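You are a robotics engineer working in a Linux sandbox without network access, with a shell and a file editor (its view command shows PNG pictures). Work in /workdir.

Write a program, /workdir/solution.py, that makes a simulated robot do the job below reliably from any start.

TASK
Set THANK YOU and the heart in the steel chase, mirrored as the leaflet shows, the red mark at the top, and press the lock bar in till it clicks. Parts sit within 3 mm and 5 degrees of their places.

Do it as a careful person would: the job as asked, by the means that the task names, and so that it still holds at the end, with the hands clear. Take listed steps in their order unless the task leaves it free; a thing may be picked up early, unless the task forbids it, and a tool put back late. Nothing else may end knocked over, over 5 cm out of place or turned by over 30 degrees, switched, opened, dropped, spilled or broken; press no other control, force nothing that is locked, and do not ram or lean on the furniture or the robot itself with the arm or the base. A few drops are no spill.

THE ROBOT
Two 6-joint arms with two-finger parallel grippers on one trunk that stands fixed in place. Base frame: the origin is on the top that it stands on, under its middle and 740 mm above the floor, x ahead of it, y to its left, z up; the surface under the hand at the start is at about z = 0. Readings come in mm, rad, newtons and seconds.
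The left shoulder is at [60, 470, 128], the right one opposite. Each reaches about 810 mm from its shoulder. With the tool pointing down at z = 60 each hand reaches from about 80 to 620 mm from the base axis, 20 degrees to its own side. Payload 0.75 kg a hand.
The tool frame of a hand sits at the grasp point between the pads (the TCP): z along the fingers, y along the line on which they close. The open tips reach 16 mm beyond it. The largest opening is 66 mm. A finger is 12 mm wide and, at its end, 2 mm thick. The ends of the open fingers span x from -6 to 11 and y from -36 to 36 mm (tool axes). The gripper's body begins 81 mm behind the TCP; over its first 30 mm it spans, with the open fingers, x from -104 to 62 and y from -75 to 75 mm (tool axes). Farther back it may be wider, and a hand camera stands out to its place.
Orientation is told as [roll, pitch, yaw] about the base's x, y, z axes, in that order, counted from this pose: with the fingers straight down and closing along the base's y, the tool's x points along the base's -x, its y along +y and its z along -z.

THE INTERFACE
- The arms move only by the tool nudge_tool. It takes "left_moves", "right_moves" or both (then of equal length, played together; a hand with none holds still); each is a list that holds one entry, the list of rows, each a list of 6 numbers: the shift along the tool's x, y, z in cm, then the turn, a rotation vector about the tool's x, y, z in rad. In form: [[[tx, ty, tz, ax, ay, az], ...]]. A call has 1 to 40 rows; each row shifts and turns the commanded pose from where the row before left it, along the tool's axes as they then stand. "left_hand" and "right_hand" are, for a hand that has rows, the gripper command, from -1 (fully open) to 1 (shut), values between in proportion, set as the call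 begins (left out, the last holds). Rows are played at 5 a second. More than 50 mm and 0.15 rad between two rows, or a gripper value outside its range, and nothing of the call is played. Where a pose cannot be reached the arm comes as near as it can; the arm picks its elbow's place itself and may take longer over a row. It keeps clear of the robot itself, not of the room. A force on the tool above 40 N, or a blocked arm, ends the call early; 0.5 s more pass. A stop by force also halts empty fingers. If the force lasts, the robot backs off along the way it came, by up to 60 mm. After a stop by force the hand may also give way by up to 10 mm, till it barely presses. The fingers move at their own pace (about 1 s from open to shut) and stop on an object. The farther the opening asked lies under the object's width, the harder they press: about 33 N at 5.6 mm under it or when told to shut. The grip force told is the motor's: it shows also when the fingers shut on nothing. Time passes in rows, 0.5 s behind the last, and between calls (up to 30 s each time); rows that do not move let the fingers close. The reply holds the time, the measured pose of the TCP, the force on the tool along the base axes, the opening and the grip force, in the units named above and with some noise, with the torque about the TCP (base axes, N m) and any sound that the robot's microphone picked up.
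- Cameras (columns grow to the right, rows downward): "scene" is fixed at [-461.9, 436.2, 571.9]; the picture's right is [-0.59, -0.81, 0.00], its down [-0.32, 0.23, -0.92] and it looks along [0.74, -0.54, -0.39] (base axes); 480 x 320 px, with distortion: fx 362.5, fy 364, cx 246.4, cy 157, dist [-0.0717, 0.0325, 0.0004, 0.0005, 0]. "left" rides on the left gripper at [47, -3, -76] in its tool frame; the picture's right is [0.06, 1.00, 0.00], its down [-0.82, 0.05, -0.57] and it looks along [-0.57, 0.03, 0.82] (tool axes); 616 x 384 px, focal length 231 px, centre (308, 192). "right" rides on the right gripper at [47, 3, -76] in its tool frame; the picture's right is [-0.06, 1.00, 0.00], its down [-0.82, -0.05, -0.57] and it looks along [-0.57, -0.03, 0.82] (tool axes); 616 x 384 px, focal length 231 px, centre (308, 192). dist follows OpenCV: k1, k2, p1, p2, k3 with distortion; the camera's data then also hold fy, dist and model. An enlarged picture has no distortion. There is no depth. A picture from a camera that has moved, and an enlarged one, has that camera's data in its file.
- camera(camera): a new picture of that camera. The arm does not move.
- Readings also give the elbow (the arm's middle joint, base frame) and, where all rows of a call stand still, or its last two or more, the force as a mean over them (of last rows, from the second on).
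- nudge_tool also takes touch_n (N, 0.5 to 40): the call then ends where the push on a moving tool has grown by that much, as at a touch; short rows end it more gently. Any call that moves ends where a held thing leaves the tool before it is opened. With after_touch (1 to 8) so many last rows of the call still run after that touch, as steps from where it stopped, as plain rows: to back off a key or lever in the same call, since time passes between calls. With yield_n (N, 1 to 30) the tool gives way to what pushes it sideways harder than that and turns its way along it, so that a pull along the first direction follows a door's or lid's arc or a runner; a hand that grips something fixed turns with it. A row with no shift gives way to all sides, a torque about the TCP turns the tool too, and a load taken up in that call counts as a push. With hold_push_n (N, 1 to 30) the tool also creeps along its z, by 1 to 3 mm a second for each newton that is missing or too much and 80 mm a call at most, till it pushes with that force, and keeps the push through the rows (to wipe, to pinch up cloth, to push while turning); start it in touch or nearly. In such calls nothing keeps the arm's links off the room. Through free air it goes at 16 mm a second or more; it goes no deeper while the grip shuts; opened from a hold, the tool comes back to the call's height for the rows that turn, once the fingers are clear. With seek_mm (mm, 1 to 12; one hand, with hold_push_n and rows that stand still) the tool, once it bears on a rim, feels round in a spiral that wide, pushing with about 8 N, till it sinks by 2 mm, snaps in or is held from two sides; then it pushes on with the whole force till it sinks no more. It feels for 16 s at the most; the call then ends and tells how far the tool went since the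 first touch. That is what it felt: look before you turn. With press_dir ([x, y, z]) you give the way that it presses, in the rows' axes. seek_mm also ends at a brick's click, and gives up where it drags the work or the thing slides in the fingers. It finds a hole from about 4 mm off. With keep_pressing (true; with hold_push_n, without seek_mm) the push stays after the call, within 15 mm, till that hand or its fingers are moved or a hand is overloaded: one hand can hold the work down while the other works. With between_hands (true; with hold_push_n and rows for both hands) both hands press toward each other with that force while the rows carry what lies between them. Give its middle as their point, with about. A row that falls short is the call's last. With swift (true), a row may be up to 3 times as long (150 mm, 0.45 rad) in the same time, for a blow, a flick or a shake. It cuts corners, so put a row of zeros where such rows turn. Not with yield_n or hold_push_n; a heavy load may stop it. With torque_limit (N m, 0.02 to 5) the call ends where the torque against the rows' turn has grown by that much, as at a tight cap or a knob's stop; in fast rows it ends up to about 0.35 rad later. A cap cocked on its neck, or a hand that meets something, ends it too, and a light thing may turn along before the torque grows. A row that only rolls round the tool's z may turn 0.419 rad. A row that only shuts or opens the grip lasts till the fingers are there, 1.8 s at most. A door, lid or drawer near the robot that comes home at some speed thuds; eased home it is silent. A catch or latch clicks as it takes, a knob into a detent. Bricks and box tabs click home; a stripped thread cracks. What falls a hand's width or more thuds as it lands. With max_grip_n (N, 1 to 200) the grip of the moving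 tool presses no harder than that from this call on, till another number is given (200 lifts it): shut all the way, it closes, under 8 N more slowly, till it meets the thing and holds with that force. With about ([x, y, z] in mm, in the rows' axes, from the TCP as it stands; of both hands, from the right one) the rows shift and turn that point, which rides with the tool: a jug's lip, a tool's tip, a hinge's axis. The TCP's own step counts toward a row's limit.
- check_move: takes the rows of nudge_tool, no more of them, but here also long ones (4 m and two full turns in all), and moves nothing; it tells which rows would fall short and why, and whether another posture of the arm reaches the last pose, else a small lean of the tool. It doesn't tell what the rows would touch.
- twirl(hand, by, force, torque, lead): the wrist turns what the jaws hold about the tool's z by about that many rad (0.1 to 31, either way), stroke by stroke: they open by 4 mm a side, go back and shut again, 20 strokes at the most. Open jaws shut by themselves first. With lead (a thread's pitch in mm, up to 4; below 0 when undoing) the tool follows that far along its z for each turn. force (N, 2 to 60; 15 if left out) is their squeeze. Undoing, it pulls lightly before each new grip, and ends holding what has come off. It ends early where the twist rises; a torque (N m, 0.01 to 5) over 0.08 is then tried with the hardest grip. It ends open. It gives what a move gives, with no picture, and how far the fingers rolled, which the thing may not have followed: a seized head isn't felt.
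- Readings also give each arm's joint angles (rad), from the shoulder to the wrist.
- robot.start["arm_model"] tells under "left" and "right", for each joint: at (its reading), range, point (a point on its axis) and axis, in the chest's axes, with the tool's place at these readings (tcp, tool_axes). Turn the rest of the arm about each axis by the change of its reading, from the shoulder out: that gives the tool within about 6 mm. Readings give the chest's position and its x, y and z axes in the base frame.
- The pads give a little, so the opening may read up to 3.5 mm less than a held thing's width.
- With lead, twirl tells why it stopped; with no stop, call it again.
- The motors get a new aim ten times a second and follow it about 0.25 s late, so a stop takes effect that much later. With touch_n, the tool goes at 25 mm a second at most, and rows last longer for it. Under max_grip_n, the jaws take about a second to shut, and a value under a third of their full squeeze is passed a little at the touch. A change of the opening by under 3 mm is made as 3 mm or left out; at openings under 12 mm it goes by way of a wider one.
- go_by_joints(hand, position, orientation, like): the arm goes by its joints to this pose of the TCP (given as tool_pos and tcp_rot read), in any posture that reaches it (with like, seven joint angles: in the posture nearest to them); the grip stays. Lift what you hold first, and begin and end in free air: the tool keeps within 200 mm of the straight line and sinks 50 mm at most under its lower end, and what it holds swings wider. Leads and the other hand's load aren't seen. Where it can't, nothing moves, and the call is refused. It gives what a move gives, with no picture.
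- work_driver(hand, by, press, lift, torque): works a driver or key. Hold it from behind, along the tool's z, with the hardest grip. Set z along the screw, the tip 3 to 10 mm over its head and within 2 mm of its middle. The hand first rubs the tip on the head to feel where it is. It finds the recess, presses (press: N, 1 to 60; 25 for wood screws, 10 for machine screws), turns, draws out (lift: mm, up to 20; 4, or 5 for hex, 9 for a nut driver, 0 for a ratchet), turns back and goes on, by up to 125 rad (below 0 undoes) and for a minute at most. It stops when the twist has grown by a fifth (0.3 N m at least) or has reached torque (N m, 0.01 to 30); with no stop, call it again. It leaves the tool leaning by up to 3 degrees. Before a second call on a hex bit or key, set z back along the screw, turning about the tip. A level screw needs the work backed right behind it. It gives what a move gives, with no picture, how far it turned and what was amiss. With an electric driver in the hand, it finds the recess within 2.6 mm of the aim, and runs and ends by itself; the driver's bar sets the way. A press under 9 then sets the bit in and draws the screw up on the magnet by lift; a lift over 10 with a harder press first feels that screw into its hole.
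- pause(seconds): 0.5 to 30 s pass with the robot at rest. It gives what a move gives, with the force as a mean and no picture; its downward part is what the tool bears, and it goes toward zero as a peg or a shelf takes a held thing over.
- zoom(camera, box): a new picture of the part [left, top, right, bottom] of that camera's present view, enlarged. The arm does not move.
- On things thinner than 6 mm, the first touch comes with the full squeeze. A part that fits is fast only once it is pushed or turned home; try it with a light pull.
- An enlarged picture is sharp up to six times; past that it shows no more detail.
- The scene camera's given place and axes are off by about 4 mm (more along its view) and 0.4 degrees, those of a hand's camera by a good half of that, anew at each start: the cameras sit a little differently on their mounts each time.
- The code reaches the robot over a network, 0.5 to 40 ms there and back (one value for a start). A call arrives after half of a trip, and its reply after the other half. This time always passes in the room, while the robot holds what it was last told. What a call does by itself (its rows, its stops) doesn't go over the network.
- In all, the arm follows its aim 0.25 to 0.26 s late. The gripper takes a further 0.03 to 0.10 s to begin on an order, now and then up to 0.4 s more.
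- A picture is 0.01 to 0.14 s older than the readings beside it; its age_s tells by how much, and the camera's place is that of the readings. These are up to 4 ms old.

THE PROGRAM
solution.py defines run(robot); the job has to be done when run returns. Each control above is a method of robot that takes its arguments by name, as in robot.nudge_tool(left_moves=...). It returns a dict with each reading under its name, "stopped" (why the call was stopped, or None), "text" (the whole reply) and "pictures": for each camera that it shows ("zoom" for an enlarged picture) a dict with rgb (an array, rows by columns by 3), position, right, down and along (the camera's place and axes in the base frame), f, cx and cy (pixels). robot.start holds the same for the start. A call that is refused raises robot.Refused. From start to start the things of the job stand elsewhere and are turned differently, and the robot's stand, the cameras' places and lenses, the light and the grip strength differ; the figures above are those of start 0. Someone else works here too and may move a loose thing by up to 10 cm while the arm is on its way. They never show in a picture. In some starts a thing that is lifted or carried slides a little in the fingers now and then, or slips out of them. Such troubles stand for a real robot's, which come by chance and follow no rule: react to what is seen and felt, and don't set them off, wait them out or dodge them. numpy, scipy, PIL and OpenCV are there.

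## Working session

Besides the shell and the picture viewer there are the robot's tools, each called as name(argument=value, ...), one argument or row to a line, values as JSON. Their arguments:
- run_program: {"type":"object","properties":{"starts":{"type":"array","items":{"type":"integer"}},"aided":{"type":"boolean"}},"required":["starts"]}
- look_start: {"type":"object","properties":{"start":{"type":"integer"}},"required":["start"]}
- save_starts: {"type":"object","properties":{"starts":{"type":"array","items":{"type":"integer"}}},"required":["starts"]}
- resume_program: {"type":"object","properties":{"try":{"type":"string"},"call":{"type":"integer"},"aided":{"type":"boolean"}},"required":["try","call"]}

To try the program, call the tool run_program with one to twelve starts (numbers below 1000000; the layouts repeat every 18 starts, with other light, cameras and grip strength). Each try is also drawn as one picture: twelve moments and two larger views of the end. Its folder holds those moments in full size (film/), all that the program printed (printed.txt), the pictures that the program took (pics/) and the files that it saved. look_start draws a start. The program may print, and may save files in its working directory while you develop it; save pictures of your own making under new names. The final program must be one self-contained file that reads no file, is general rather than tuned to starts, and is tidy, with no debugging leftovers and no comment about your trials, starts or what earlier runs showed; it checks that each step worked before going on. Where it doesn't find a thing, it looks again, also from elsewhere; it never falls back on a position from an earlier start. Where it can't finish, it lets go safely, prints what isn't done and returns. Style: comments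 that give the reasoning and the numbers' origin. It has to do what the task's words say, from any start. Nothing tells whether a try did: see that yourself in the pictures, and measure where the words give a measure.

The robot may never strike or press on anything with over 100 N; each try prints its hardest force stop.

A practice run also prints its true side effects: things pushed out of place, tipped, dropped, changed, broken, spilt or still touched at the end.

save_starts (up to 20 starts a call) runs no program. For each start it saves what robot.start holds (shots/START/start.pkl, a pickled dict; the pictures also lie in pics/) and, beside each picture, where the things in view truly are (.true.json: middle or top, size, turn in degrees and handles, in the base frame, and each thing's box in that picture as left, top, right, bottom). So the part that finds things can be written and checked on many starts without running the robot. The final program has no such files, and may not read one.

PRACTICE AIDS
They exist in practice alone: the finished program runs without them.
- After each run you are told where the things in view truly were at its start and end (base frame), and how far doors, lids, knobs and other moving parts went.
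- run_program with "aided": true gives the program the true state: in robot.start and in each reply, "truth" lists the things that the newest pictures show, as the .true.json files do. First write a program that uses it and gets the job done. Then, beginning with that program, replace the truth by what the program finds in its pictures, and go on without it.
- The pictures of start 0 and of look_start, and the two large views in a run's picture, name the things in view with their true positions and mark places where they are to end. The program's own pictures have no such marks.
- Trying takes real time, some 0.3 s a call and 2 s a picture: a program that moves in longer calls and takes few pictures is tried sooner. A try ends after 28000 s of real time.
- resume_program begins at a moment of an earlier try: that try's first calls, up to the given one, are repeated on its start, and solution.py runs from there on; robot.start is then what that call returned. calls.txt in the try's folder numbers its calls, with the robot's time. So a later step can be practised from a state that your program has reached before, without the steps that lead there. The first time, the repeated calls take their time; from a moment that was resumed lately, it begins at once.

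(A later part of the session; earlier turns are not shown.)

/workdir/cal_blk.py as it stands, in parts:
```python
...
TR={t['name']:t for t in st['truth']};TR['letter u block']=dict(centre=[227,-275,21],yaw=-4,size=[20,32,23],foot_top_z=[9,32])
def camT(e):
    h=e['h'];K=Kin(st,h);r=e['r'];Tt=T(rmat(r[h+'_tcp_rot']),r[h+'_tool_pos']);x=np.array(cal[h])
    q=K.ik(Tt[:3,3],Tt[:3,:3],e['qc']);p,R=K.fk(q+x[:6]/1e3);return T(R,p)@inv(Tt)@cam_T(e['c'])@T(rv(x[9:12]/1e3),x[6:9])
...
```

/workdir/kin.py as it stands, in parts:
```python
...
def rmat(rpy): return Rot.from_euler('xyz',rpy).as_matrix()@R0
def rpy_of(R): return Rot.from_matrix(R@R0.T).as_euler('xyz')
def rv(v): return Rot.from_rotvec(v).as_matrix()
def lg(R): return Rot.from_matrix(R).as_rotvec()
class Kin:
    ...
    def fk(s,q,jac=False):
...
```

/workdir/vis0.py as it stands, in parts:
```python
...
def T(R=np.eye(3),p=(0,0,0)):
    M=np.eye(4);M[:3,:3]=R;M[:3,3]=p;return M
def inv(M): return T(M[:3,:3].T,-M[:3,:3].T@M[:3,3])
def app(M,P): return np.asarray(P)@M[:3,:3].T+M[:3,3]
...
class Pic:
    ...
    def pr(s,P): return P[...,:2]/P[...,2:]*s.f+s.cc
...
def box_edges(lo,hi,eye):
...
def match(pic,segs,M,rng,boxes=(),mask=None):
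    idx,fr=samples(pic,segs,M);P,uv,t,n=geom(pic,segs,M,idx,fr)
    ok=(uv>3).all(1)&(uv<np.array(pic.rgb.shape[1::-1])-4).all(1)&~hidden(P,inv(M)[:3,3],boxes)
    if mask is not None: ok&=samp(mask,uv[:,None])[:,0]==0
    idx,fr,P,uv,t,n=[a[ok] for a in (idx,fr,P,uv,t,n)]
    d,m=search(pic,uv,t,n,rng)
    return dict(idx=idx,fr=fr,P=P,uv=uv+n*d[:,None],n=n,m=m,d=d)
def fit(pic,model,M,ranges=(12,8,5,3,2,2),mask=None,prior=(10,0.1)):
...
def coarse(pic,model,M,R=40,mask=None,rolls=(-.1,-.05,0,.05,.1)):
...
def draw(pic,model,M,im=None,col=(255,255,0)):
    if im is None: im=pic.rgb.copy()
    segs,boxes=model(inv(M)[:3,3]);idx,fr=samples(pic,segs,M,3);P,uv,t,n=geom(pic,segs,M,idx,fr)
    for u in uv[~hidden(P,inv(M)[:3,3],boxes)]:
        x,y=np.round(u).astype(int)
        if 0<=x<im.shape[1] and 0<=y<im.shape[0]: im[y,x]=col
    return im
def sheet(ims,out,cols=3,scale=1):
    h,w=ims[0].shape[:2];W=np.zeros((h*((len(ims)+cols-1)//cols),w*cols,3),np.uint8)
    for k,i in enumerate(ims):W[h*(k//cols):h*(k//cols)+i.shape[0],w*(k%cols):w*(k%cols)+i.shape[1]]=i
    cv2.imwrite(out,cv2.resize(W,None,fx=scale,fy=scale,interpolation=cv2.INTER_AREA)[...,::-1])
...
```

View /workdir/start0/pics/000_left.png

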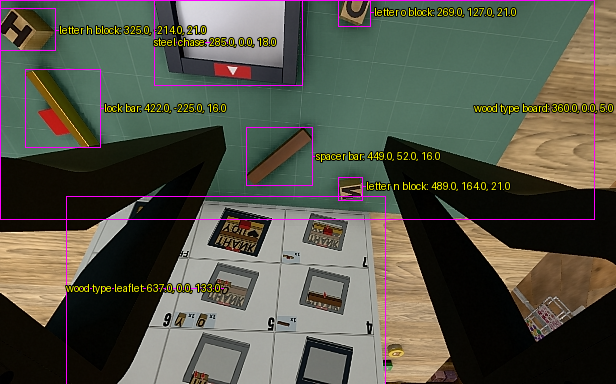

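View /workdir/start0/pics/000_right.png

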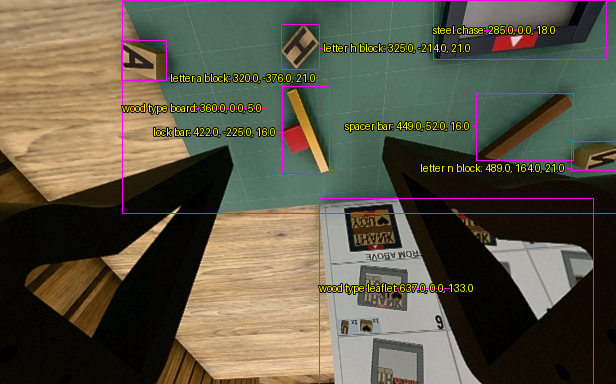

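```bash
cd /workdir; cat mont.py; python3 - <<'E'
import pickle
L=pickle.load(open('runs/006_start0/log.pkl','rb'))
print([(i,e['tag']) for i,e in enumerate(L['log']) if e['kind']=='pic'])
E
ls runs/00*/pics | grep png | tr '\n' ' '; cat runs/006_start0/calls.txt | head -20; cat cal_blk.py
```

```text
import sys
from PIL import Image, ImageDraw
import os
def mont(files,out,cols=2,rot=False,scale=1):
    ims=[Image.open(f).convert('RGB') for f in files]
    if rot: ims=[i.rotate(180) for i in ims]
    if scale!=1: ims=[i.resize((int(i.width*scale),int(i.height*scale)),Image.LANCZOS) for i in ims]
    w=max(i.width for i in ims);h=max(i.height for i in ims)
    W=Image.new('RGB',(w*cols,h*((len(ims)+cols-1)//cols)))
    for k,i in enumerate(ims):
        ImageDraw.Draw(i).text((3,3),os.path.basename(files[k])[:-4],fill=(255,255,0))
        W.paste(i,(w*(k%cols),h*(k//cols)))
    W.save(out)
if __name__=='__main__':
    a=sys.argv
    mont(a[5:],a[1],int(a[2]),int(a[3]),float(a[4]))
[(3, 'chase'), (4, 'chase'), (5, 'chase'), (6, 'chase'), (7, 'chase'), (10, 'chase'), (11, 'chase'), (12, 'chase'), (13, 'chase'), (14, 'chase'), (15, 'chase'), (19, 'fingers'), (20, 'fingers'), (22, 'fingers'), (23, 'fingers'), (25, 'fingers'), (26, 'fingers'), (29, 'own'), (31, 'own'), (33, 'own'), (35, 'own'), (37, 'own'), (43, 'letter t block'), (45, 'letter t block'), (47, 'letter t block'), (52, 'letter h block'), (54, 'letter h block'), (56, 'letter h block'), (61, 'letter a block'), (63, 'letter a block'), (65, 'letter a block'), (70, 'letter n block'), (72, 'letter n block'), (74, 'letter n block'), (79, 'letter k block'), (81, 'letter k block'), (83, 'letter k block'), (88, 'letter y block'), (90, 'letter y block'), (92, 'letter y block'), (97, 'letter o block'), (99, 'letter o block'),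 (101, 'letter o block'), (106, 'heart block'), (108, 'heart block'), (110, 'heart block'), (115, 'spacer bar'), (117, 'spacer bar'), (119, 'spacer bar'), (123, 'lock bar'), (125, 'lock bar'), (127, 'lock bar'), (132, 'letter u block'), (134, 'letter u block'), (136, 'letter u block')]
000_left.png 000_right.png 000_scene.png 000_left.png 000_right.png 000_scene.png 003_left.png 004_zoom.png 005_zoom.png 006_zoom.png 007_zoom.png 009_left.png 012_left.png 000_left.png 000_right.png 000_scene.png 003_left.png 004_zoom.png 006_left.png 007_zoom.png 008_zoom.png 011_left.png 012_zoom.png 014_left.png 015_zoom.png 017_left.png 018_zoom.png 021_left.png 022_zoom.png 025_right.png 026_zoom.png 029_right.png 030_zoom.png 032_right.png 033_zoom.png 000_left.png 000_right.png 000_scene.png 003_zoom.png 006_zoom.png 008_zoom.png 011_zoom.png 013_zoom.png 015_zoom.png 018_zoom.png 020_zoom.png 022_zoom.png 025_zoom.png 027_zoom.png 029_zoom.png 032_zoom.png 036_zoom.png 039_zoom.png 041_zoom.png 043_zoom.png 046_zoom.png 048_zoom.png 050_zoom.png 053_zoom.png 056_zoom.png 058_zoom.png 060_zoom.png 063_zoom.png 068_zoom.png 074_zoom.png 080_zoom.png 089_zoom.png 095_zoom.png 101_zoom.png 107_zoom.png 116_zoom.png 000_left.png 000_right.png 000_scene.png 005_left.png 006_zoom.png 007_zoom.png 008_zoom.png 009_zoom.png 012_left.png 013_zoom.png 014_zoom.png 015_zoom.png 016_zoom.png 017_zoom.png 023_zoom.png 024_zoom.png 026_zoom.png 027_zoom.png 030_zoom.png 031_zoom.png 034_zoom.png 037_zoom.png 039_zoom.png 041_zoom.png 044_zoom.png 049_right.png 053_zoom.png 056_zoom.png 058_zoom.png 065_zoom.png 068_zoom.png 070_zoom.png 077_zoom.png 080_zoom.png 082_zoom.png 089_zoom.png 091_zoom.png 094_zoom.png 100_zoom.png 102_zoom.png 105_zoom.png 111_zoom.png 113_zoom.png 116_zoom.png 121_zoom.png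 124_zoom.png 126_zoom.png 132_zoom.png 134_zoom.png 136_zoom.png 142_zoom.png 145_zoom.png 147_zoom.png 152_zoom.png 154_zoom.png 156_zoom.png 162_zoom.png 165_zoom.png 167_zoom.png 1 1.6 s nudge_tool
2 4.9 s nudge_tool
3 7.0 s nudge_tool
4 7.0 s camera
5 7.0 s zoom
6 7.0 s zoom
7 7.1 s zoom
8 7.1 s zoom
9 8.0 s nudge_tool
10 11.9 s nudge_tool
11 11.9 s camera
12 11.9 s zoom
13 12.0 s zoom
14 12.0 s zoom
15 12.0 s zoom
16 12.0 s zoom
17 13.7 s nudge_tool
18 17.7 s nudge_tool
19 20.8 s nudge_tool
20 20.8 s zoom
from vis0 import *
from scipy.optimize import least_squares
L=pickle.load(open('runs/006_start0/log.pkl','rb'));st=L['start']
cal=dict(left=[-16.79,-8.81,1.86,32.26,18.13,28.16,0.51,2.74,3.23,-8.43,5.71,2.24],right=[-2.91,-6.93,8.06,12.57,-16.39,43.01,0.31,1.06,-0.59,-0.33,1.99,1.87])
TR={t['name']:t for t in st['truth']};TR['letter u block']=dict(centre=[227,-275,21],yaw=-4,size=[20,32,23],foot_top_z=[9,32])
def camT(e):
    h=e['h'];K=Kin(st,h);r=e['r'];Tt=T(rmat(r[h+'_tcp_rot']),r[h+'_tool_pos']);x=np.array(cal[h])
    q=K.ik(Tt[:3,3],Tt[:3,:3],e['qc']);p,R=K.fk(q+x[:6]/1e3);return T(R,p)@inv(Tt)@cam_T(e['c'])@T(rv(x[9:12]/1e3),x[6:9])
ims=[];D=[]
for e in L['log']:
    if e['kind']=='pic' and 'block' in e['tag']:
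        t=TR[e['tag']];w=t['size'][0];W=T(rv([0,0,np.radians(t['yaw'])]),t['centre'][:2]+[t['foot_top_z'][0]])
        p=Pic(e['c']);M0=inv(camT(e))@W
        md=lambda eye,w=w:(box_edges([-w/2,-16,0],[w/2,16,21.4],eye),[])
        M=coarse(p,md,M0,45,rolls=(0,));M,q,a=fit(p,md,M,(8,5,3,2,2),prior=(5,0.01))
        Wo=camT(e)@M
        print(e['tag'],e['h'],round(q,2),Wo[:3,3]-W[:3,3],np.degrees(lg(Wo[:3,:3]@W[:3,:3].T)))
        ims.append(draw(p,md,M));D.append((e['tag'],w,e['c'],M,a))
sheet(ims[::2],'pics/m.png',4,0.75)
pickle.dump(D,open('blk.pkl','wb'))
```

```bash
cd /workdir; python3 mont.py pics/m.png 3 1 0.9 runs/006_start0/pics/{142,145,147,152,154,156}_zoom.png; python3 mont.py pics/m2.png 2 1 1 runs/003_start0/pics/00{4,5,6,7}_zoom.png
```

```text
(no output)
```

View /workdir/pics/m.png

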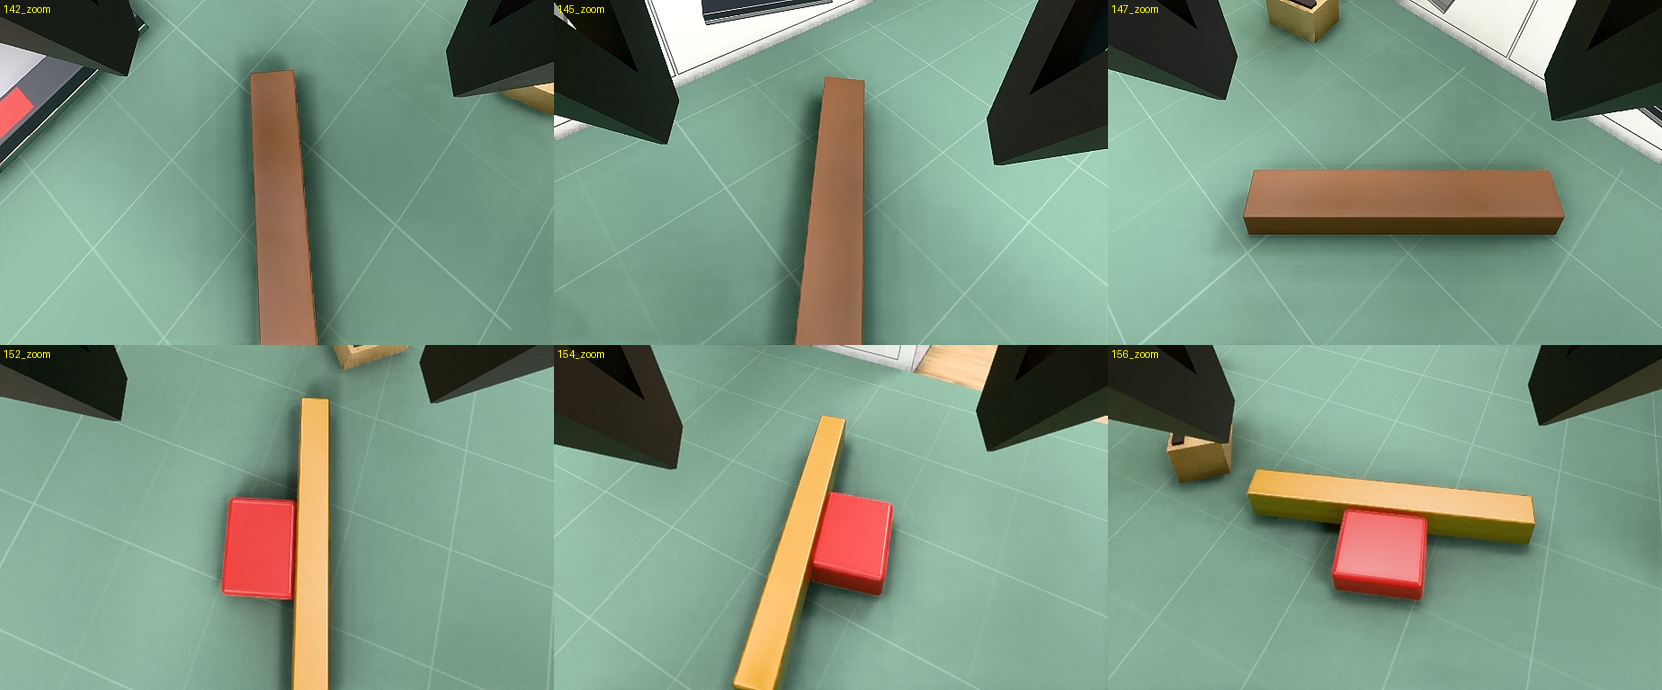

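View /workdir/pics/m2.png

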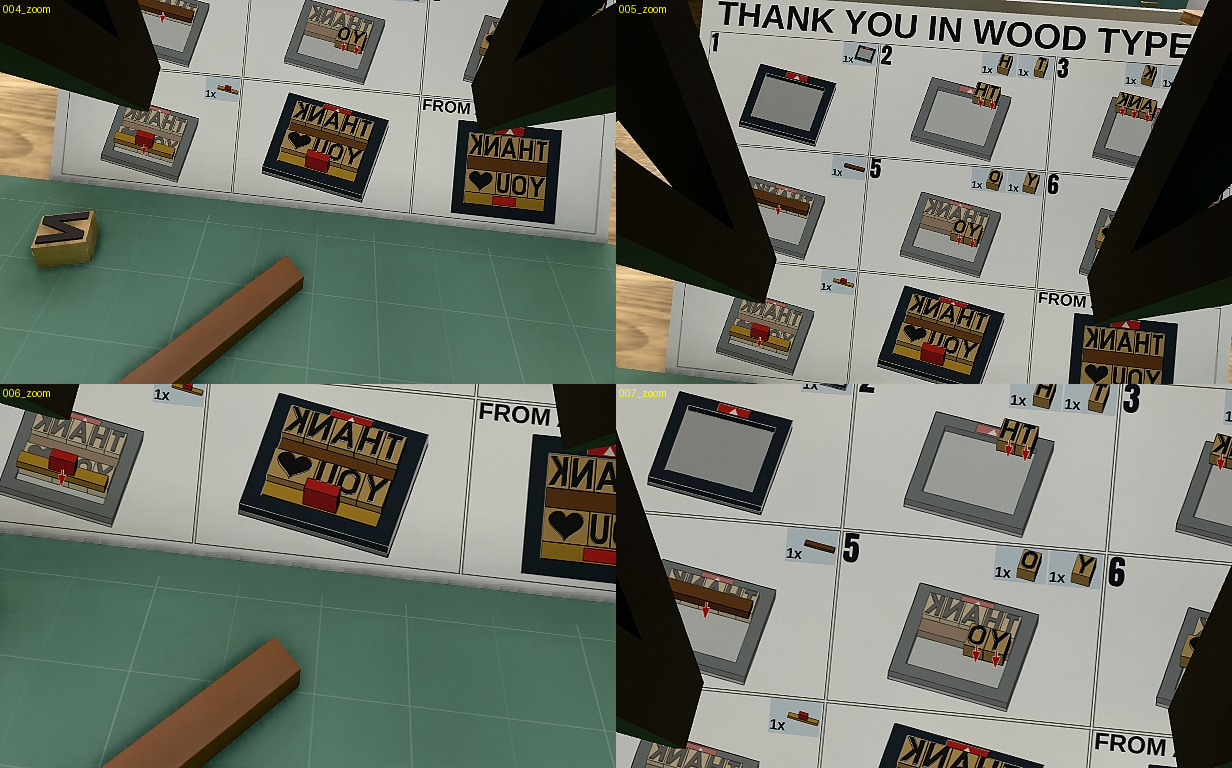

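```bash
cd /workdir; cat > cal_bar2.py <<'E'
exec(open('cal_blk.py').read().split('ims=[];D=[]')[0])
print(TR['lock bar'],TR['spacer bar'],TR['steel chase'])
def run(tag,sg,g,Wf,names):
    E=[e for e in L['log'] if e['kind']=='pic' and e['tag']==tag];P=[Pic(e['c']) for e in E];Ms=[]
    for e,p in zip(E,P):
        md=lambda eye:sg(g,eye);M=coarse(p,md,inv(camT(e))@Wf,45,rolls=(0,));M,q,a=fit(p,md,M,(12,8,5,3,2,2),prior=(8,0.01));Ms.append(M)
    n=len(g)
    for rng in (8,5,3,3,2):
        A=[match(p,sg(g,inv(M)[:3,3])[0],M,rng,sg(g,inv(M)[:3,3])[1]) for p,M in zip(P,Ms)]
        def res(x):
            o=[]
            for i,(p,M,a) in enumerate(zip(P,Ms,A)):
                v=x[n+6*i:][:6];s=np.array(sg(x[:n],inv(M)[:3,3])[0])[a['idx']];Q=s[:,0]+(s[:,1]-s[:,0])*a['fr'][:,None]
                o+=[((a['uv']-p.pr(app(M@T(rv(v[3:]/100),v[:3]),Q)))*a['n']).sum(1)*(a['m']>1.5),v[3:]*1.]
            return np.concatenate(o)
        x=least_squares(res,np.r_[g,np.zeros(6*len(P))],loss='cauchy',f_scale=rng/4).x;g=x[:n]
        Ms=[M@T(rv(x[n+3+6*i:n+6+6*i]/100),x[n+6*i:n+3+6*i]) for i,M in enumerate(Ms)]
    print(tag,dict(zip(names.split(),g.round(2).tolist())),[(camT(e)@M)[:3,3] for e,M in zip(E,Ms)])
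    return [draw(p,lambda eye:sg(g,eye),M,col=(0,0,255)) for p,M in zip(P,Ms)]
def lb(g,eye):
    B=[([-55.5,-g[0]/2,0],[55.5,g[0]/2,g[1]]),([-g[2]/2,-g[3]/2,g[1]],[g[2]/2,g[3]/2,g[4]])]
    return box_edges(*B[0],eye)+box_edges(*B[1],eye),B
Rl=rv([0,0,np.radians(16)])@rv([np.radians(94),0,0])
ims=run('lock bar',lb,np.array([16,11,34,12,38.]),T(Rl,np.array([422,-225,16])-Rl@[0,0,19]),'w h hl hw top')
sheet(ims,'pics/m2.png',3)
E
python3 cal_bar2.py
```

```text
{'name': 'lock bar', 'centre': [422.0, -225.0, 16.0], 'size': [111.0, 16.0, 38.0], 'yaw': 16.0, 'tilt': 94, 'foot_top_z': [7.0, 26.0]} {'name': 'spacer bar', 'centre': [449.0, 52.0, 16.0], 'size': [111.0, 18.0, 13.0], 'yaw': -45.0, 'tilt': 0, 'foot_top_z': [9.0, 22.0]} {'name': 'steel chase', 'centre': [285.0, 0.0, 18.0], 'size': [144.0, 132.0, 17.0], 'yaw': -90.0, 'tilt': 0, 'foot_top_z': [9.0, 26.0]}
lock bar {'w': 16.04, 'h': 10.88, 'hl': 32.1, 'hw': 9.25, 'top': 37.41} [array([ 417.61, -206.93,   18.98]), array([ 417.32, -206.45,   22.54]), array([ 417.18, -206.47,   17.72])]
```

View /workdir/pics/m2.png

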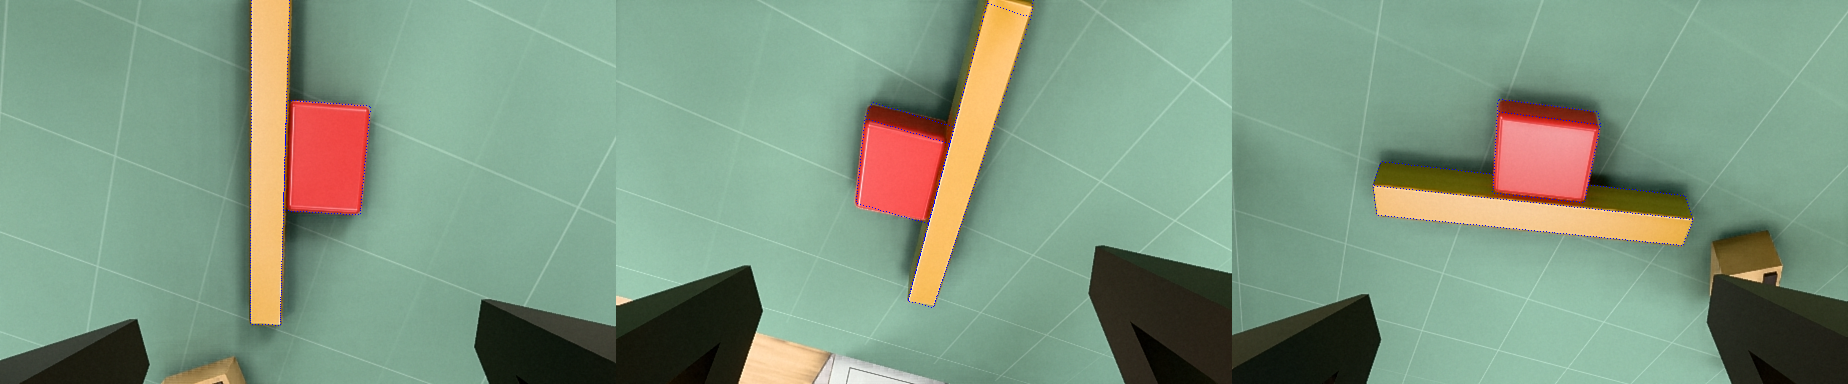

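```bash
cd /workdir; python3 - <<'E'
import pickle,numpy as np
from kin import *
np.set_printoptions(suppress=True,linewidth=200,precision=3)
for s in (0,5):
    st=pickle.load(open(f'shots/{s}/start.pkl','rb'))
    for h in ('left','right'):
        m=st['arm_model'][h]
        print(s,h,{k:v for k,v in m.items()})
print([k for k in st]); print(st['text'])
for run in ('005','006'):
  L=pickle.load(open(f'runs/{run}_start0/log.pkl','rb'));st=L['start']
  for h in ('left','right'):
    K=Kin(st,h);E=[]
    for e in L['log']:
        if e['kind']=='go' and e['h']==h:
            r=e['r'];q=np.array(r[h+'_joint angles'])[[0,1,3,4,5,6]];p,R=K.fk(q)
            E.append(np.r_[p-r[h+'_tool_pos'],1e3*lg(R@rmat(r[h+'_tcp_rot']).T),1e3*(q-e['qm'])])
    E=np.array(E);print(run,h,len(E),'\n',E.mean(0),'\n',E.std(0))
E
cat cal_fing.py
```

```text
0 left {'at': [0.94213, 0.51889, 0.0, 0.77161, -0.00035, 1.86506, 0.93864], 'range': [[-3.05433, 3.05433], [-1.81514, 1.22173], [0.0, 0.0], [0.03491, 3.10669], [-3.05433, 3.05433], [-1.8326, 2.19911], [-3.05433, 3.05433]], 'point': [[60.0, 470.0, -48.0], [60.0, 470.0, 0.0], [60.0, 470.0, 0.0], [177.9, 307.9, 231.0], [290.9, 152.4, 286.4], [347.4, 74.7, 314.1], [346.6, 75.9, 209.3]], 'axis': [[0.0, 0.0, -1.0], [0.8088, 0.5881, 0.0], [0.0, 0.0, 0.0], [0.8088, 0.5881, 0.0], [-0.5652, 0.7772, -0.2767], [0.8087, 0.5882, 0.0004], [0.0078, -0.0114, 0.9999]], 'slides': [False, False, False, False, False, False, False], 'tcp': [346.0, 77.0, 114.3], 'tool_axes': [[-1.0, 0.0024, 0.0071], [0.0025, 0.9999, 0.0114], [-0.007, 0.0114, -0.9999]]}
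0 right {'at': [0.70791, 0.12619, 0.0, 1.43082, 0.00157, 1.59453, 0.70459], 'range': [[-3.05433, 3.05433], [-1.81514, 1.22173], [0.0, 0.0], [0.03491, 3.10669], [-3.05433, 3.05433], [-1.8326, 2.19911], [-3.05433, 3.05433]], 'point': [[60.0, -470.0, -48.0], [60.0, -470.0, 0.0], [60.0, -470.0, 0.0], [133.6, -407.0, 290.2], [285.5, -277.0, 292.9], [361.5, -212.0, 294.3], [360.6, -212.5, 189.6]], 'axis': [[0.0, 0.0, 1.0], [-0.6502, 0.7598, 0.0], [0.0, 0.0, 0.0], [-0.6502, 0.7598, 0.0], [0.7597, 0.6501, 0.0138], [-0.6502, 0.7597, 0.0016], [-0.0086, -0.0052, -1.0]], 'slides': [False, False, False, False, False, False, False], 'tcp': [359.8, -213.0, 94.6], 'tool_axes': [[-1.0, -0.0025, 0.0078], [-0.0025, 1.0, -0.0052], [-0.0078, -0.0052, -1.0]]}
5 left {'at': [-0.00209, -0.0637, 0.0, 1.5235, 0.0014, 1.6914, -0.00262], 'range': [[-3.05433, 3.05433], [-1.81514, 1.22173], [0.0, 0.0], [0.03491, 3.10669], [-3.05433, 3.05433], [-1.8326, 2.19911], [-3.05433, 3.05433]], 'point': [[60.0, 470.0, -48.0], [60.0, 470.0, 0.0], [60.0, 470.0, 0.0], [100.3, 470.1, 303.2], [299.1, 470.5, 325.4], [398.5, 470.7, 336.5], [397.5, 470.6, 231.8]], 'axis': [[0.0, 0.0, -1.0], [-0.0021, 1.0, 0.0], [0.0, 0.0, 0.0], [-0.0021, 1.0, 0.0], [-0.9938, -0.0021, -0.1109], [-0.002, 1.0, -0.0014], [0.0095, 0.0015, 1.0]], 'slides': [False, False, False, False, False, False, False], 'tcp': [396.6, 470.4, 136.8], 'tool_axes': [[-1.0, -0.0001, 0.0087], [-0.0001, 1.0, -0.0015], [-0.0087, -0.0015, -1.0]]}
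5 right {'at': [0.27506, -0.16738, 0.0, 1.6174, -0.00087, 1.70274, 0.2721], 'range': [[-3.05433, 3.05433], [-1.81514, 1.22173], [0.0, 0.0], [0.03491, 3.10669], [-3.05433, 3.05433], [-1.8326, 2.19911], [-3.05433, 3.05433]], 'point': [[60.0, -470.0, -48.0], [60.0, -470.0, 0.0], [60.0, -470.0, 0.0], [68.4, -467.6, 305.8], [259.5, -413.7, 329.8], [355.0, -386.7, 341.9], [353.9, -387.1, 237.1]], 'axis': [[0.0, 0.0, 1.0], [-0.2716, 0.9624, 0.0], [0.0, 0.0, 0.0], [-0.2716, 0.9624, 0.0], [0.9554, 0.2697, 0.1204], [-0.2715, 0.9624, -0.0009], [-0.0106, -0.0039, -0.9999]], 'slides': [False, False, False, False, False, False, False], 'tcp': [353.0, -387.5, 142.1], 'tool_axes': [[-0.9999, -0.002, 0.0099], [-0.0021, 1.0, -0.0039], [-0.0098, -0.0039, -0.9999]]}
['stopped', 'text', 'clock', 'left_tool_pos', 'left_tcp_rot', 'left_wrist_force', 'left_ft_torque', 'left_gripper_width', 'left_finger_force', 'left_joint angles', 'left_elbow', 'right_tool_pos', 'right_tcp_rot', 'right_wrist_force', 'right_ft_torque', 'right_gripper_width', 'right_finger_force', 'right_joint angles', 'right_elbow', 'chest position', 'chest axes', 'pictures', 'arm_model']
clock: 0.0
left_tool_pos: [396.5, 470.4, 264.9]
left_tcp_rot: [-0.002, 0.009, 0.0]
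left_wrist_force: [-0.6, 0.2, 0.6]
left_ft_torque: [0.01, 0.01, 0.02]
left_gripper_width: 65.9
left_finger_force: 0.0
left_joint angles: [-0.002, -0.065, 0.0, 1.524, 0.002, 1.691, -0.002]
left_elbow: [100.1, 470.0, 430.9]
right_tool_pos: [353.1, -387.5, 270.1]
right_tcp_rot: [-0.004, 0.01, 0.002]
right_wrist_force: [0.1, -0.3, 0.0]
right_ft_torque: [-0.03, 0.01, -0.02]
right_gripper_width: 65.9
right_finger_force: 0.0
right_joint angles: [0.276, -0.168, 0.0, 1.618, -0.002, 1.703, 0.272]
right_elbow: [68.0, -467.9, 434.2]
chest position: [0.1, -0.0, 127.9]
chest axes: [[1.0, 0.0, 0.0], [0.0, 1.0, 0.0], [0.0, 0.0, 1.0]]
005 left 36 
 [ 0.152  0.006 -0.023 -0.089 -0.121  0.218 -0.234  0.197 -0.13  -0.027 -0.287 -0.013] 
 [0.247 0.242 0.265 1.085 0.961 0.813 0.879 0.693 1.071 0.93  0.961 0.951]
005 right 30 
 [-0.006  0.03   0.041 -0.292 -0.325  0.033  0.216  0.243 -0.576 -0.394  0.409  0.181] 
 [0.245 0.273 0.303 1.02  1.012 1.04  0.76  1.046 1.763 0.874 1.208 0.825]
006 left 42 
 [ 0.066 -0.054  0.112 -0.142 -0.261  0.047  0.047 -0.039 -0.148 -0.129 -0.105  0.097] 
 [0.238 0.204 0.266 0.992 1.109 0.958 0.733 0.943 1.174 0.89  0.919 1.044]
006 right 42 
 [-0.089  0.071  0.054  0.22   0.197 -0.121  0.127 -0.127 -0.037  0.306  0.141  0.237] 
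 [0.222 0.204 0.274 0.972 1.077 1.099 0.847 0.863 0.958 0.986 0.962 1.158]
from vis0 import *
from scipy.optimize import least_squares
L=pickle.load(open('runs/006_start0/log.pkl','rb'));st=L['start']
E=[e for e in L['log'] if e['kind']=='pic' and e['tag']=='own'][:4]
def Xof(st,h):
    return inv(T(rmat(st[h+'_tcp_rot']),st[h+'_tool_pos']))@cam_T(st['pictures'][h])
XS={h:[Xof(pickle.load(open(f'shots/{s}/start.pkl','rb')),h) for s in range(18)] for h in ('left','right')}
XM={}
for h in XS:
    XM[h]=T(Rot.from_matrix([x[:3,:3] for x in XS[h]]).mean().as_matrix(),np.mean([x[:3,3] for x in XS[h]],0))
    0 and print(h,XM[h].round(4).tolist(),'\n sd',np.std([x[:3,3] for x in XS[h]],0),np.degrees(np.std([lg(x[:3,:3]@XM[h][:3,:3].T) for x in XS[h]],0)))
0 and print([round(pickle.load(open(f'shots/{s}/start.pkl','rb'))['pictures'][h]['f'],1) for s in range(18) for h in ('left','right')])
print([e['r']['right_gripper_width'] for e in E])
names='xa xb z t s1 s2 s3 y0 s4 za'.split()
def segs_of(g,w):
    xa,xb,z,t,s1,s2,s3,y0,s4,za=g;S=[]
    for s in (1,-1):
        y=w/2+y0
        P=np.array([[xa-s1*25,y+s4*25,z+za-25],[xa,y,z+za],[xb,y,z],[xb,y+t,z],[xb+s2*20,y+t+s3*20,z-20]])*[1,s,1]
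        S+=[P[i:i+2] for i in range(4)]
    return S
g=np.array([-3.65,6.3,16,1.5,.35,.24,.45,-0.17,0.1,0]);M=inv(XM['right']);P=[Pic(e['c']) for e in E];Wd=[e['r']['right_gripper_width'] for e in E]
Ms=[coarse(p,lambda eye:(segs_of(g,w),[]),M,30,rolls=(0,)) for p,w in zip(P,Wd)];M=Ms[0]
M=inv(T(XM['right'][:3,:3],[44.3,3.3,-75.15]))
for rng in (6,5,3,2,2):
    A=[match(p,segs_of(g,w),M,rng) for p,w in zip(P,Wd)]
    def res(x):
        out=[]
        for p,w,a in zip(P,Wd,A):
            s=np.array(segs_of(x[:10],w))[a['idx']];Q=s[:,0]+(s[:,1]-s[:,0])*a['fr'][:,None]
            out.append(((a['uv']-p.pr(app(M@T(rv(x[13:]),x[10:13]),Q)))*a['n']).sum(1)*(a['m']>5))
        return np.r_[np.concatenate(out),(x[2]-16)*10,(x[0]+3.65)*10,x[13:]*1e4]
    o=least_squares(res,np.r_[g,np.zeros(6)],loss='soft_l1',f_scale=rng/4);x=o.x;g=x[:10];M=M@T(rv(x[13:]),x[10:13])
    print(dict(zip(names,g.round(2).tolist())),inv(M)[:3,3],np.degrees(lg(inv(M)[:3,:3]@XM['right'][:3,:3].T)),np.median(abs(o.fun)))
sheet([draw(p,lambda eye:(segs_of(g,w),[]),M) for p,w in zip(P,Wd)],'pics/m.png',2)
for h in XM:
    o=[]
    for s in range(18):
        p=Pic(pickle.load(open(f'shots/{s}/start.pkl','rb'))['pictures'][h]);md=lambda eye:(segs_of(g,66),[])
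        M1=coarse(p,md,inv(XM[h]),15,rolls=(0,));M1=T(inv(XM[h])[:3,:3],M1[:3,3]);M1,q,a=fit(p,md,M1,(5,3,2,2),prior=(5,0.003));o.append(np.r_[inv(M1)[:3,3],q])
    o=np.array(o);print(h,o.T,'\nmean',o.mean(0),o.std(0))
```

```bash
cd /workdir; mkdir -p src; cat > ak.py <<'E'
import numpy as np
from scipy.spatial.transform import Rotation as Rot
from vis0 import T,inv,app,rv,lg,rmat,rpy_of
UP=np.hypot(60,300);BEND=np.arctan2(60,300)
def Rz(a):c,s=np.cos(a),np.sin(a);return np.array([[c,-s,0],[s,c,0],[0,0,1.]])
def Ry(a):c,s=np.cos(a),np.sin(a);return np.array([[c,0,s],[0,1,0],[-s,0,c]])
def fk(S,q):
    A=Rz(q[0]);B=A@Ry(q[1]+q[2]);R=B@Rz(q[3])@Ry(q[4])@Rz(q[5])
    return T(R,S+A@Ry(q[1])@[60,0,300]+300*B[:,2]+199.8*R[:,2])
def ik(S,M):
    w=M[:3,3]-199.8*M[:3,2]-S;r=np.hypot(*w[:2]);d=np.hypot(r,w[2]);a=np.arctan2(w[1],w[0])
    e=np.arccos(np.clip((d*d-UP**2-300**2)/(2*UP*300),-1,1))
    q1=np.arctan2(r,w[2])-np.arctan2(300*np.sin(e),UP+300*np.cos(e))-BEND;q2=e+BEND
    W=(Rz(a)@Ry(q1+q2)).T@M[:3,:3]
    return np.array([a,q1,q2,np.arctan2(W[1,2],W[0,2]),np.arccos(W[2,2]),np.arctan2(W[2,1],-W[2,0])])
SH=dict(left=np.array([60,470,128.]),right=np.array([60,-470,128.]))
E
cat > an5.py <<'E'
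from ak import *
from kin import Kin
import pickle
from scipy.optimize import least_squares
np.set_printoptions(suppress=True,linewidth=200,precision=1)
for run in ('005','006'):
  L=pickle.load(open(f'runs/{run}_start0/log.pkl','rb'));st=L['start']
  for h in ('left','right'):
    K=Kin(st,h);S=SH[h];C=[];Q=[]
    for e in L['log']:
        if e['kind']=='go' and e['h']==h:
            r=e['r'];p,R=K.fk(e['qc']);C.append(T(R,p));Q.append(ik(S,T(rmat(r[h+'_tcp_rot']),r[h+'_tool_pos'])))
    Q=np.array(Q);M0=T(rmat(st[h+'_tcp_rot']),st[h+'_tool_pos'])
    def lag(x):
        D=T(rv(x[3:]/1e3)@M0[:3,:3],M0[:3,3]+x[:3])@inv(M0)
        return (np.array([ik(S,D@c) for c in C])-Q)*1e3
    sg=np.sign(np.diff(Q,axis=0));big=abs(np.diff(Q,axis=0))>0.03
    def res(x):
        l=lag(x[:6])[1:];return ((l-sg*x[6:12]-np.c_[0*l[:,0],x[12]+0*l[:,0],x[13]+0*l[:,0],0*l[:,0],x[14]+0*l[:,0],0*l[:,0]])*big/[1,4,4,1,2,1]).ravel()
    x=least_squares(res,np.zeros(15),loss='soft_l1').x
    print(run,h,x,'rpy0',1e3*np.array(st[h+'_tcp_rot']),'-> ',1e3*rpy_of(rv(x[3:6]/1e3)@M0[:3,:3]),res(x).reshape(-1,6).std(0))
    if run=='006':
        l=lag(x[:6])
        for i in range(1,len(Q),2):print((Q[i]*57.3).round(0),((Q[i]-Q[i-1])*1e3).round(0),l[i].round(0))
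E
python3 an5.py
```

```text
005 left [ -1.5   0.7  11.9 -20.1 -14.8  -1.3   2.2  14.9   9.8   3.8   5.5   3.5 -17.4 -12.1   4. ] rpy0 [12.  7. -2.] ->  [-8.1 -7.9 -3.3] [1.8 1.2 1.3 1.6 2.3 2.6]
005 right [ -0.8  -0.4   9.9  13.7 -14.3  -0.1   2.5  18.2   7.5   2.5   4.3   3.8 -24.8  -7.5   5.2] rpy0 [-5.  7.  2.] ->  [ 8.6 -7.3  1.9] [3.  1.6 2.5 1.9 3.1 3.3]
006 left [ -1.2   1.7   7.3 -18.4 -13.9  -0.3   2.5  14.    7.4   3.9   4.7   4.9 -12.3   0.2  -6.1] rpy0 [12.  7. -2.] ->  [-6.4 -7.  -2.3] [2.  2.1 2.3 1.9 2.6 3.7]
[-57.  17. 102.   0.  60.  33.] [ -28.  341. -120.   -0. -237.  -23.] [ 1. -6. -2.  1. -7. -1.]
[-56.  50.  33. -12. 104. -58.] [   14.   648. -1098.  -209.   560. -1592.] [ -0. -23.  26.  -1. -18.   2.]
[-38.  -8. 112. -32.  58.  65.] [ 185. -172.  313. -555. -461. 1983.] [  1. -27.   6.  -3. -10.   4.]
[-20. -19. 115.  -1.  84. -19.] [   3.   -4.  146.    2. -157.   -2.] [ -5. -18.  13.   6. -11.  -7.]
[-49. -37. 145.  -0.  52.  -0.] [ -57. -126.  126.   34. -203. 2924.] [  4. -11.   5.  -2. -12.   6.]
[-56. -20. 117.   0.  83. -56.] [ 261. -100. -183. -349.  176. 1034.] [  4. -19.  -9.  -5.  -0.   8.]
[-20. -20. 115.  -1.  84. -20.] [   5.    9.  141.   -1. -156.    3.] [  1.  -0.  15.  -1. -18.   3.]
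[-35.  17.  91.  -0.  53.  -0.] [ -24.  -70.  197.   27. -297. 2956.] [  0. -38.   8.  -3. -13.   8.]
[-39.  38.  38.  -0. 104. -39.] [ 126.   20. -323. -341.  261. 1016.] [ 2. -3. -8. -2.  0.  4.]
[-20. -19. 115.  -1.  84. -20.] [   6.  -10.  162.   -3. -151.    6.] [ -1. -13.  15.   1. -17.  -0.]
[-67.  -6. 120.   0.  47.  -0.] [ -25.  -59.  135.   23. -258. 2961.] [ -4. -23.   9.   5. -18.  -2.]
[-71.   8.  87.   1.  86. -72.] [ 167.  -49. -182. -347.  176.  604.] [  1. -30.  -9.  -6.  -2.   4.]
[-19. -19. 115.  -1.  84. -20.] [   5.    0.  135.   -2. -149.    4.] [ -8. -23.  20.   2. -16.  -3.]
[-58.  -6. 120.  -0.  46.   0.] [ -25.  -64.  143.   23. -265. 2963.] [ -6. -21.   2.   5.  -9.  -7.]
[-63.   9.  86.   0.  86. -63.] [ 167.  -41. -186. -353.  179.  743.] [  1. -32. -12.  -4.  -0.   4.]
[-19. -19. 115.  -1.  84. -19.] [   8.   -1.  156.   -1. -154.    6.] [ -7. -12.  12.   1. -16.  -5.]
[-82.   2. 113.   1.  46.  -0.] [ -20.  -60.  153.   24. -276. 2957.] [ -7. -21.  -1.   7. -13.  -4.]
[-87.  16.  76.   1.  89. -87.] [ 144.  -33. -217. -343.  212.  297.] [  4. -31. -17.  -9.   2.  10.]
[-20. -20. 116.  -1.  84. -20.] [   6.   -1.  153.   -1. -164.    5.] [-1.  6. -2. -0. -7.  4.]
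[-47.  26.  80.  -0.  56.   0.] [ -17.  -90.  252.   20. -339. 2975.] [ -5. -35. -10.   5.   0.  -2.]
[-20. -19. 106.  -0.  93. -20.] [  647. -1231.  1312.  -360.  -103.  1269.] [  2. -24.   8.  -4.  -0.   6.]
006 right [ -1.7  -0.4   7.2  11.2 -16.8   2.4   3.1  13.7   8.6   3.    4.7   3.9 -16.5  -5.8   0.3] rpy0 [-5.  7.  2.] ->  [ 6.2 -9.8  4.4] [4.  1.3 1.  2.5 1.4 4.4]
[61. 29. 59. -0. 91. 61.] [ 711.  824. -803.   -7.  -28.  713.] [ 11.  -1. -25.  -7.  12.  10.]
[62. 30. 58. -0. 92. 21.] [  1.   0.  -1.   0.  -0. 860.] [  4. -14.  -0.  -2.  -3.   8.]
[55. 13. 80. -0. 88. 55.] [-0. -4.  3. -1. -2. -1.] [  3. -44.  11.  -1.  -7.   4.]
[55. 12. 81. -0. 88. 55.] [-1. -1.  0. -1.  1. -1.] [  4. -42.  10.  -1.  -8.   6.]
[55. 12. 81. -0. 88. 55.] [ 0. -2.  0.  0.  1.  0.] [  4. -40.   8.  -0.  -5.   5.]
[ 35.   5.  72.  15. 120.  40.] [ 243.  420. -586.  253.  472.  335.] [ -1.  -0. -12.   5.   5.   1.]
[  46.   -6.  117.   -2.   61. -169.] [  188.  -200.   455.  -264.  -714. -3568.] [  6. -37.   5.  -5.  -5.   1.]
[  29.    6.  105.   20.   74. -107.] [ -266.   304.  -372.   352.   487. -1866.] [ -0.  -5. -11.   6.   6.  -7.]
[ 21. -19. 105.   0.  93.  20.] [-321. -372.  197.   -2.  150. -319.] [ -5. -33.   8.   1.   5.  -3.]
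[  22.  -24.  134.   -2.   63. -169.] [   34.   -95.   330.   -32.  -380. -3300.] [  1. -24.   3.   1.  -6.  -2.]
[  -1.  -10.  123.   21.   73. -114.] [ -352.   370.  -308.   348.   399. -1972.] [  3.  -2. -13.   1.   4.   4.]
[ 20. -19. 107.   1.  93.  20.] [ 117.  -69. -102.    0.  168.  123.] [  8. -30. -20.  -5.  15.   5.]
[  55.   -9.  119.   -2.   61. -169.] [  610.   186.    68.   -44.  -399. -3301.] [ 4. -4. -7. -2. -7. -0.]
[  38.    5.  106.   20.   74. -108.] [ -269.   305.  -371.   362.   484. -1885.] [ -3.  -4. -10.   5.   4.  -4.]
[ 20. -19. 106.   0.  93.  20.] [-487. -365.  183.    2.  154. -482.] [ -1. -26.   1.  -1.   5.  -1.]
[  35.    5.  104.   -2.   62. -170.] [  267.   432.  -189.   -34.  -383. -3310.] [  2.  -4. -12.  -2.  -2.  -4.]
[  21.   18.   88.   20.   77. -104.] [ -227.   291.  -433.   357.   542. -1816.] [ -2.  -6. -11.   2.   1.  -3.]
[ 21. -19. 106.   0.  93.  21.] [-160. -615.  517.   -1.   67. -157.] [ -8. -28.  -0.   1.   6. -11.]
[  53.  -29.  137.   -2.   63. -167.] [  565.  -169.   385.   -46.  -363. -3282.] [ -9. -20.  -2.   1.   1. -11.]
[  28.  -14.  127.   20.   73. -114.] [ -386.   391.  -300.   357.   371. -2003.] [ -5.   1. -14.   4.   6. -10.]
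[ 21. -20. 107.   0.  93.  21.] [-379.  -18. -165.    1.  171. -379.] [-12.  -8. -17.   0.   2. -10.]
```

```bash
cd /workdir; python3 mont.py pics/m.png 4 0 0.75 runs/006_start0/pics/{053,056,065,068,077,080,089,091,100,102,111,113,132,134,162,165}_zoom.png; cat runs/006_start0/pics/053_zoom.json; cat runs/006_start0/pics/049_right.json; python3 -c "
import cv2;print(cv2.__version__)"
```

```text
{"position": [231.0, 282.6, 212.1], "right": [-0.8032, -0.5956, 0.01], "down": [-0.5314, 0.7241, 0.4397], "along": [-0.2691, 0.3478, -0.8981], "f": 922.9, "cx": 296.0, "cy": 640.0, "age_s": 0.031}{"position": [282.1, -249.9, 390.0], "right": [0.0531, 0.9984, -0.0196], "down": [0.9736, -0.0473, 0.2233], "along": [0.222, -0.031, -0.9746], "f": 230.7, "cx": 308.0, "cy": 192.0, "age_s": 0.028}4.12.0
```

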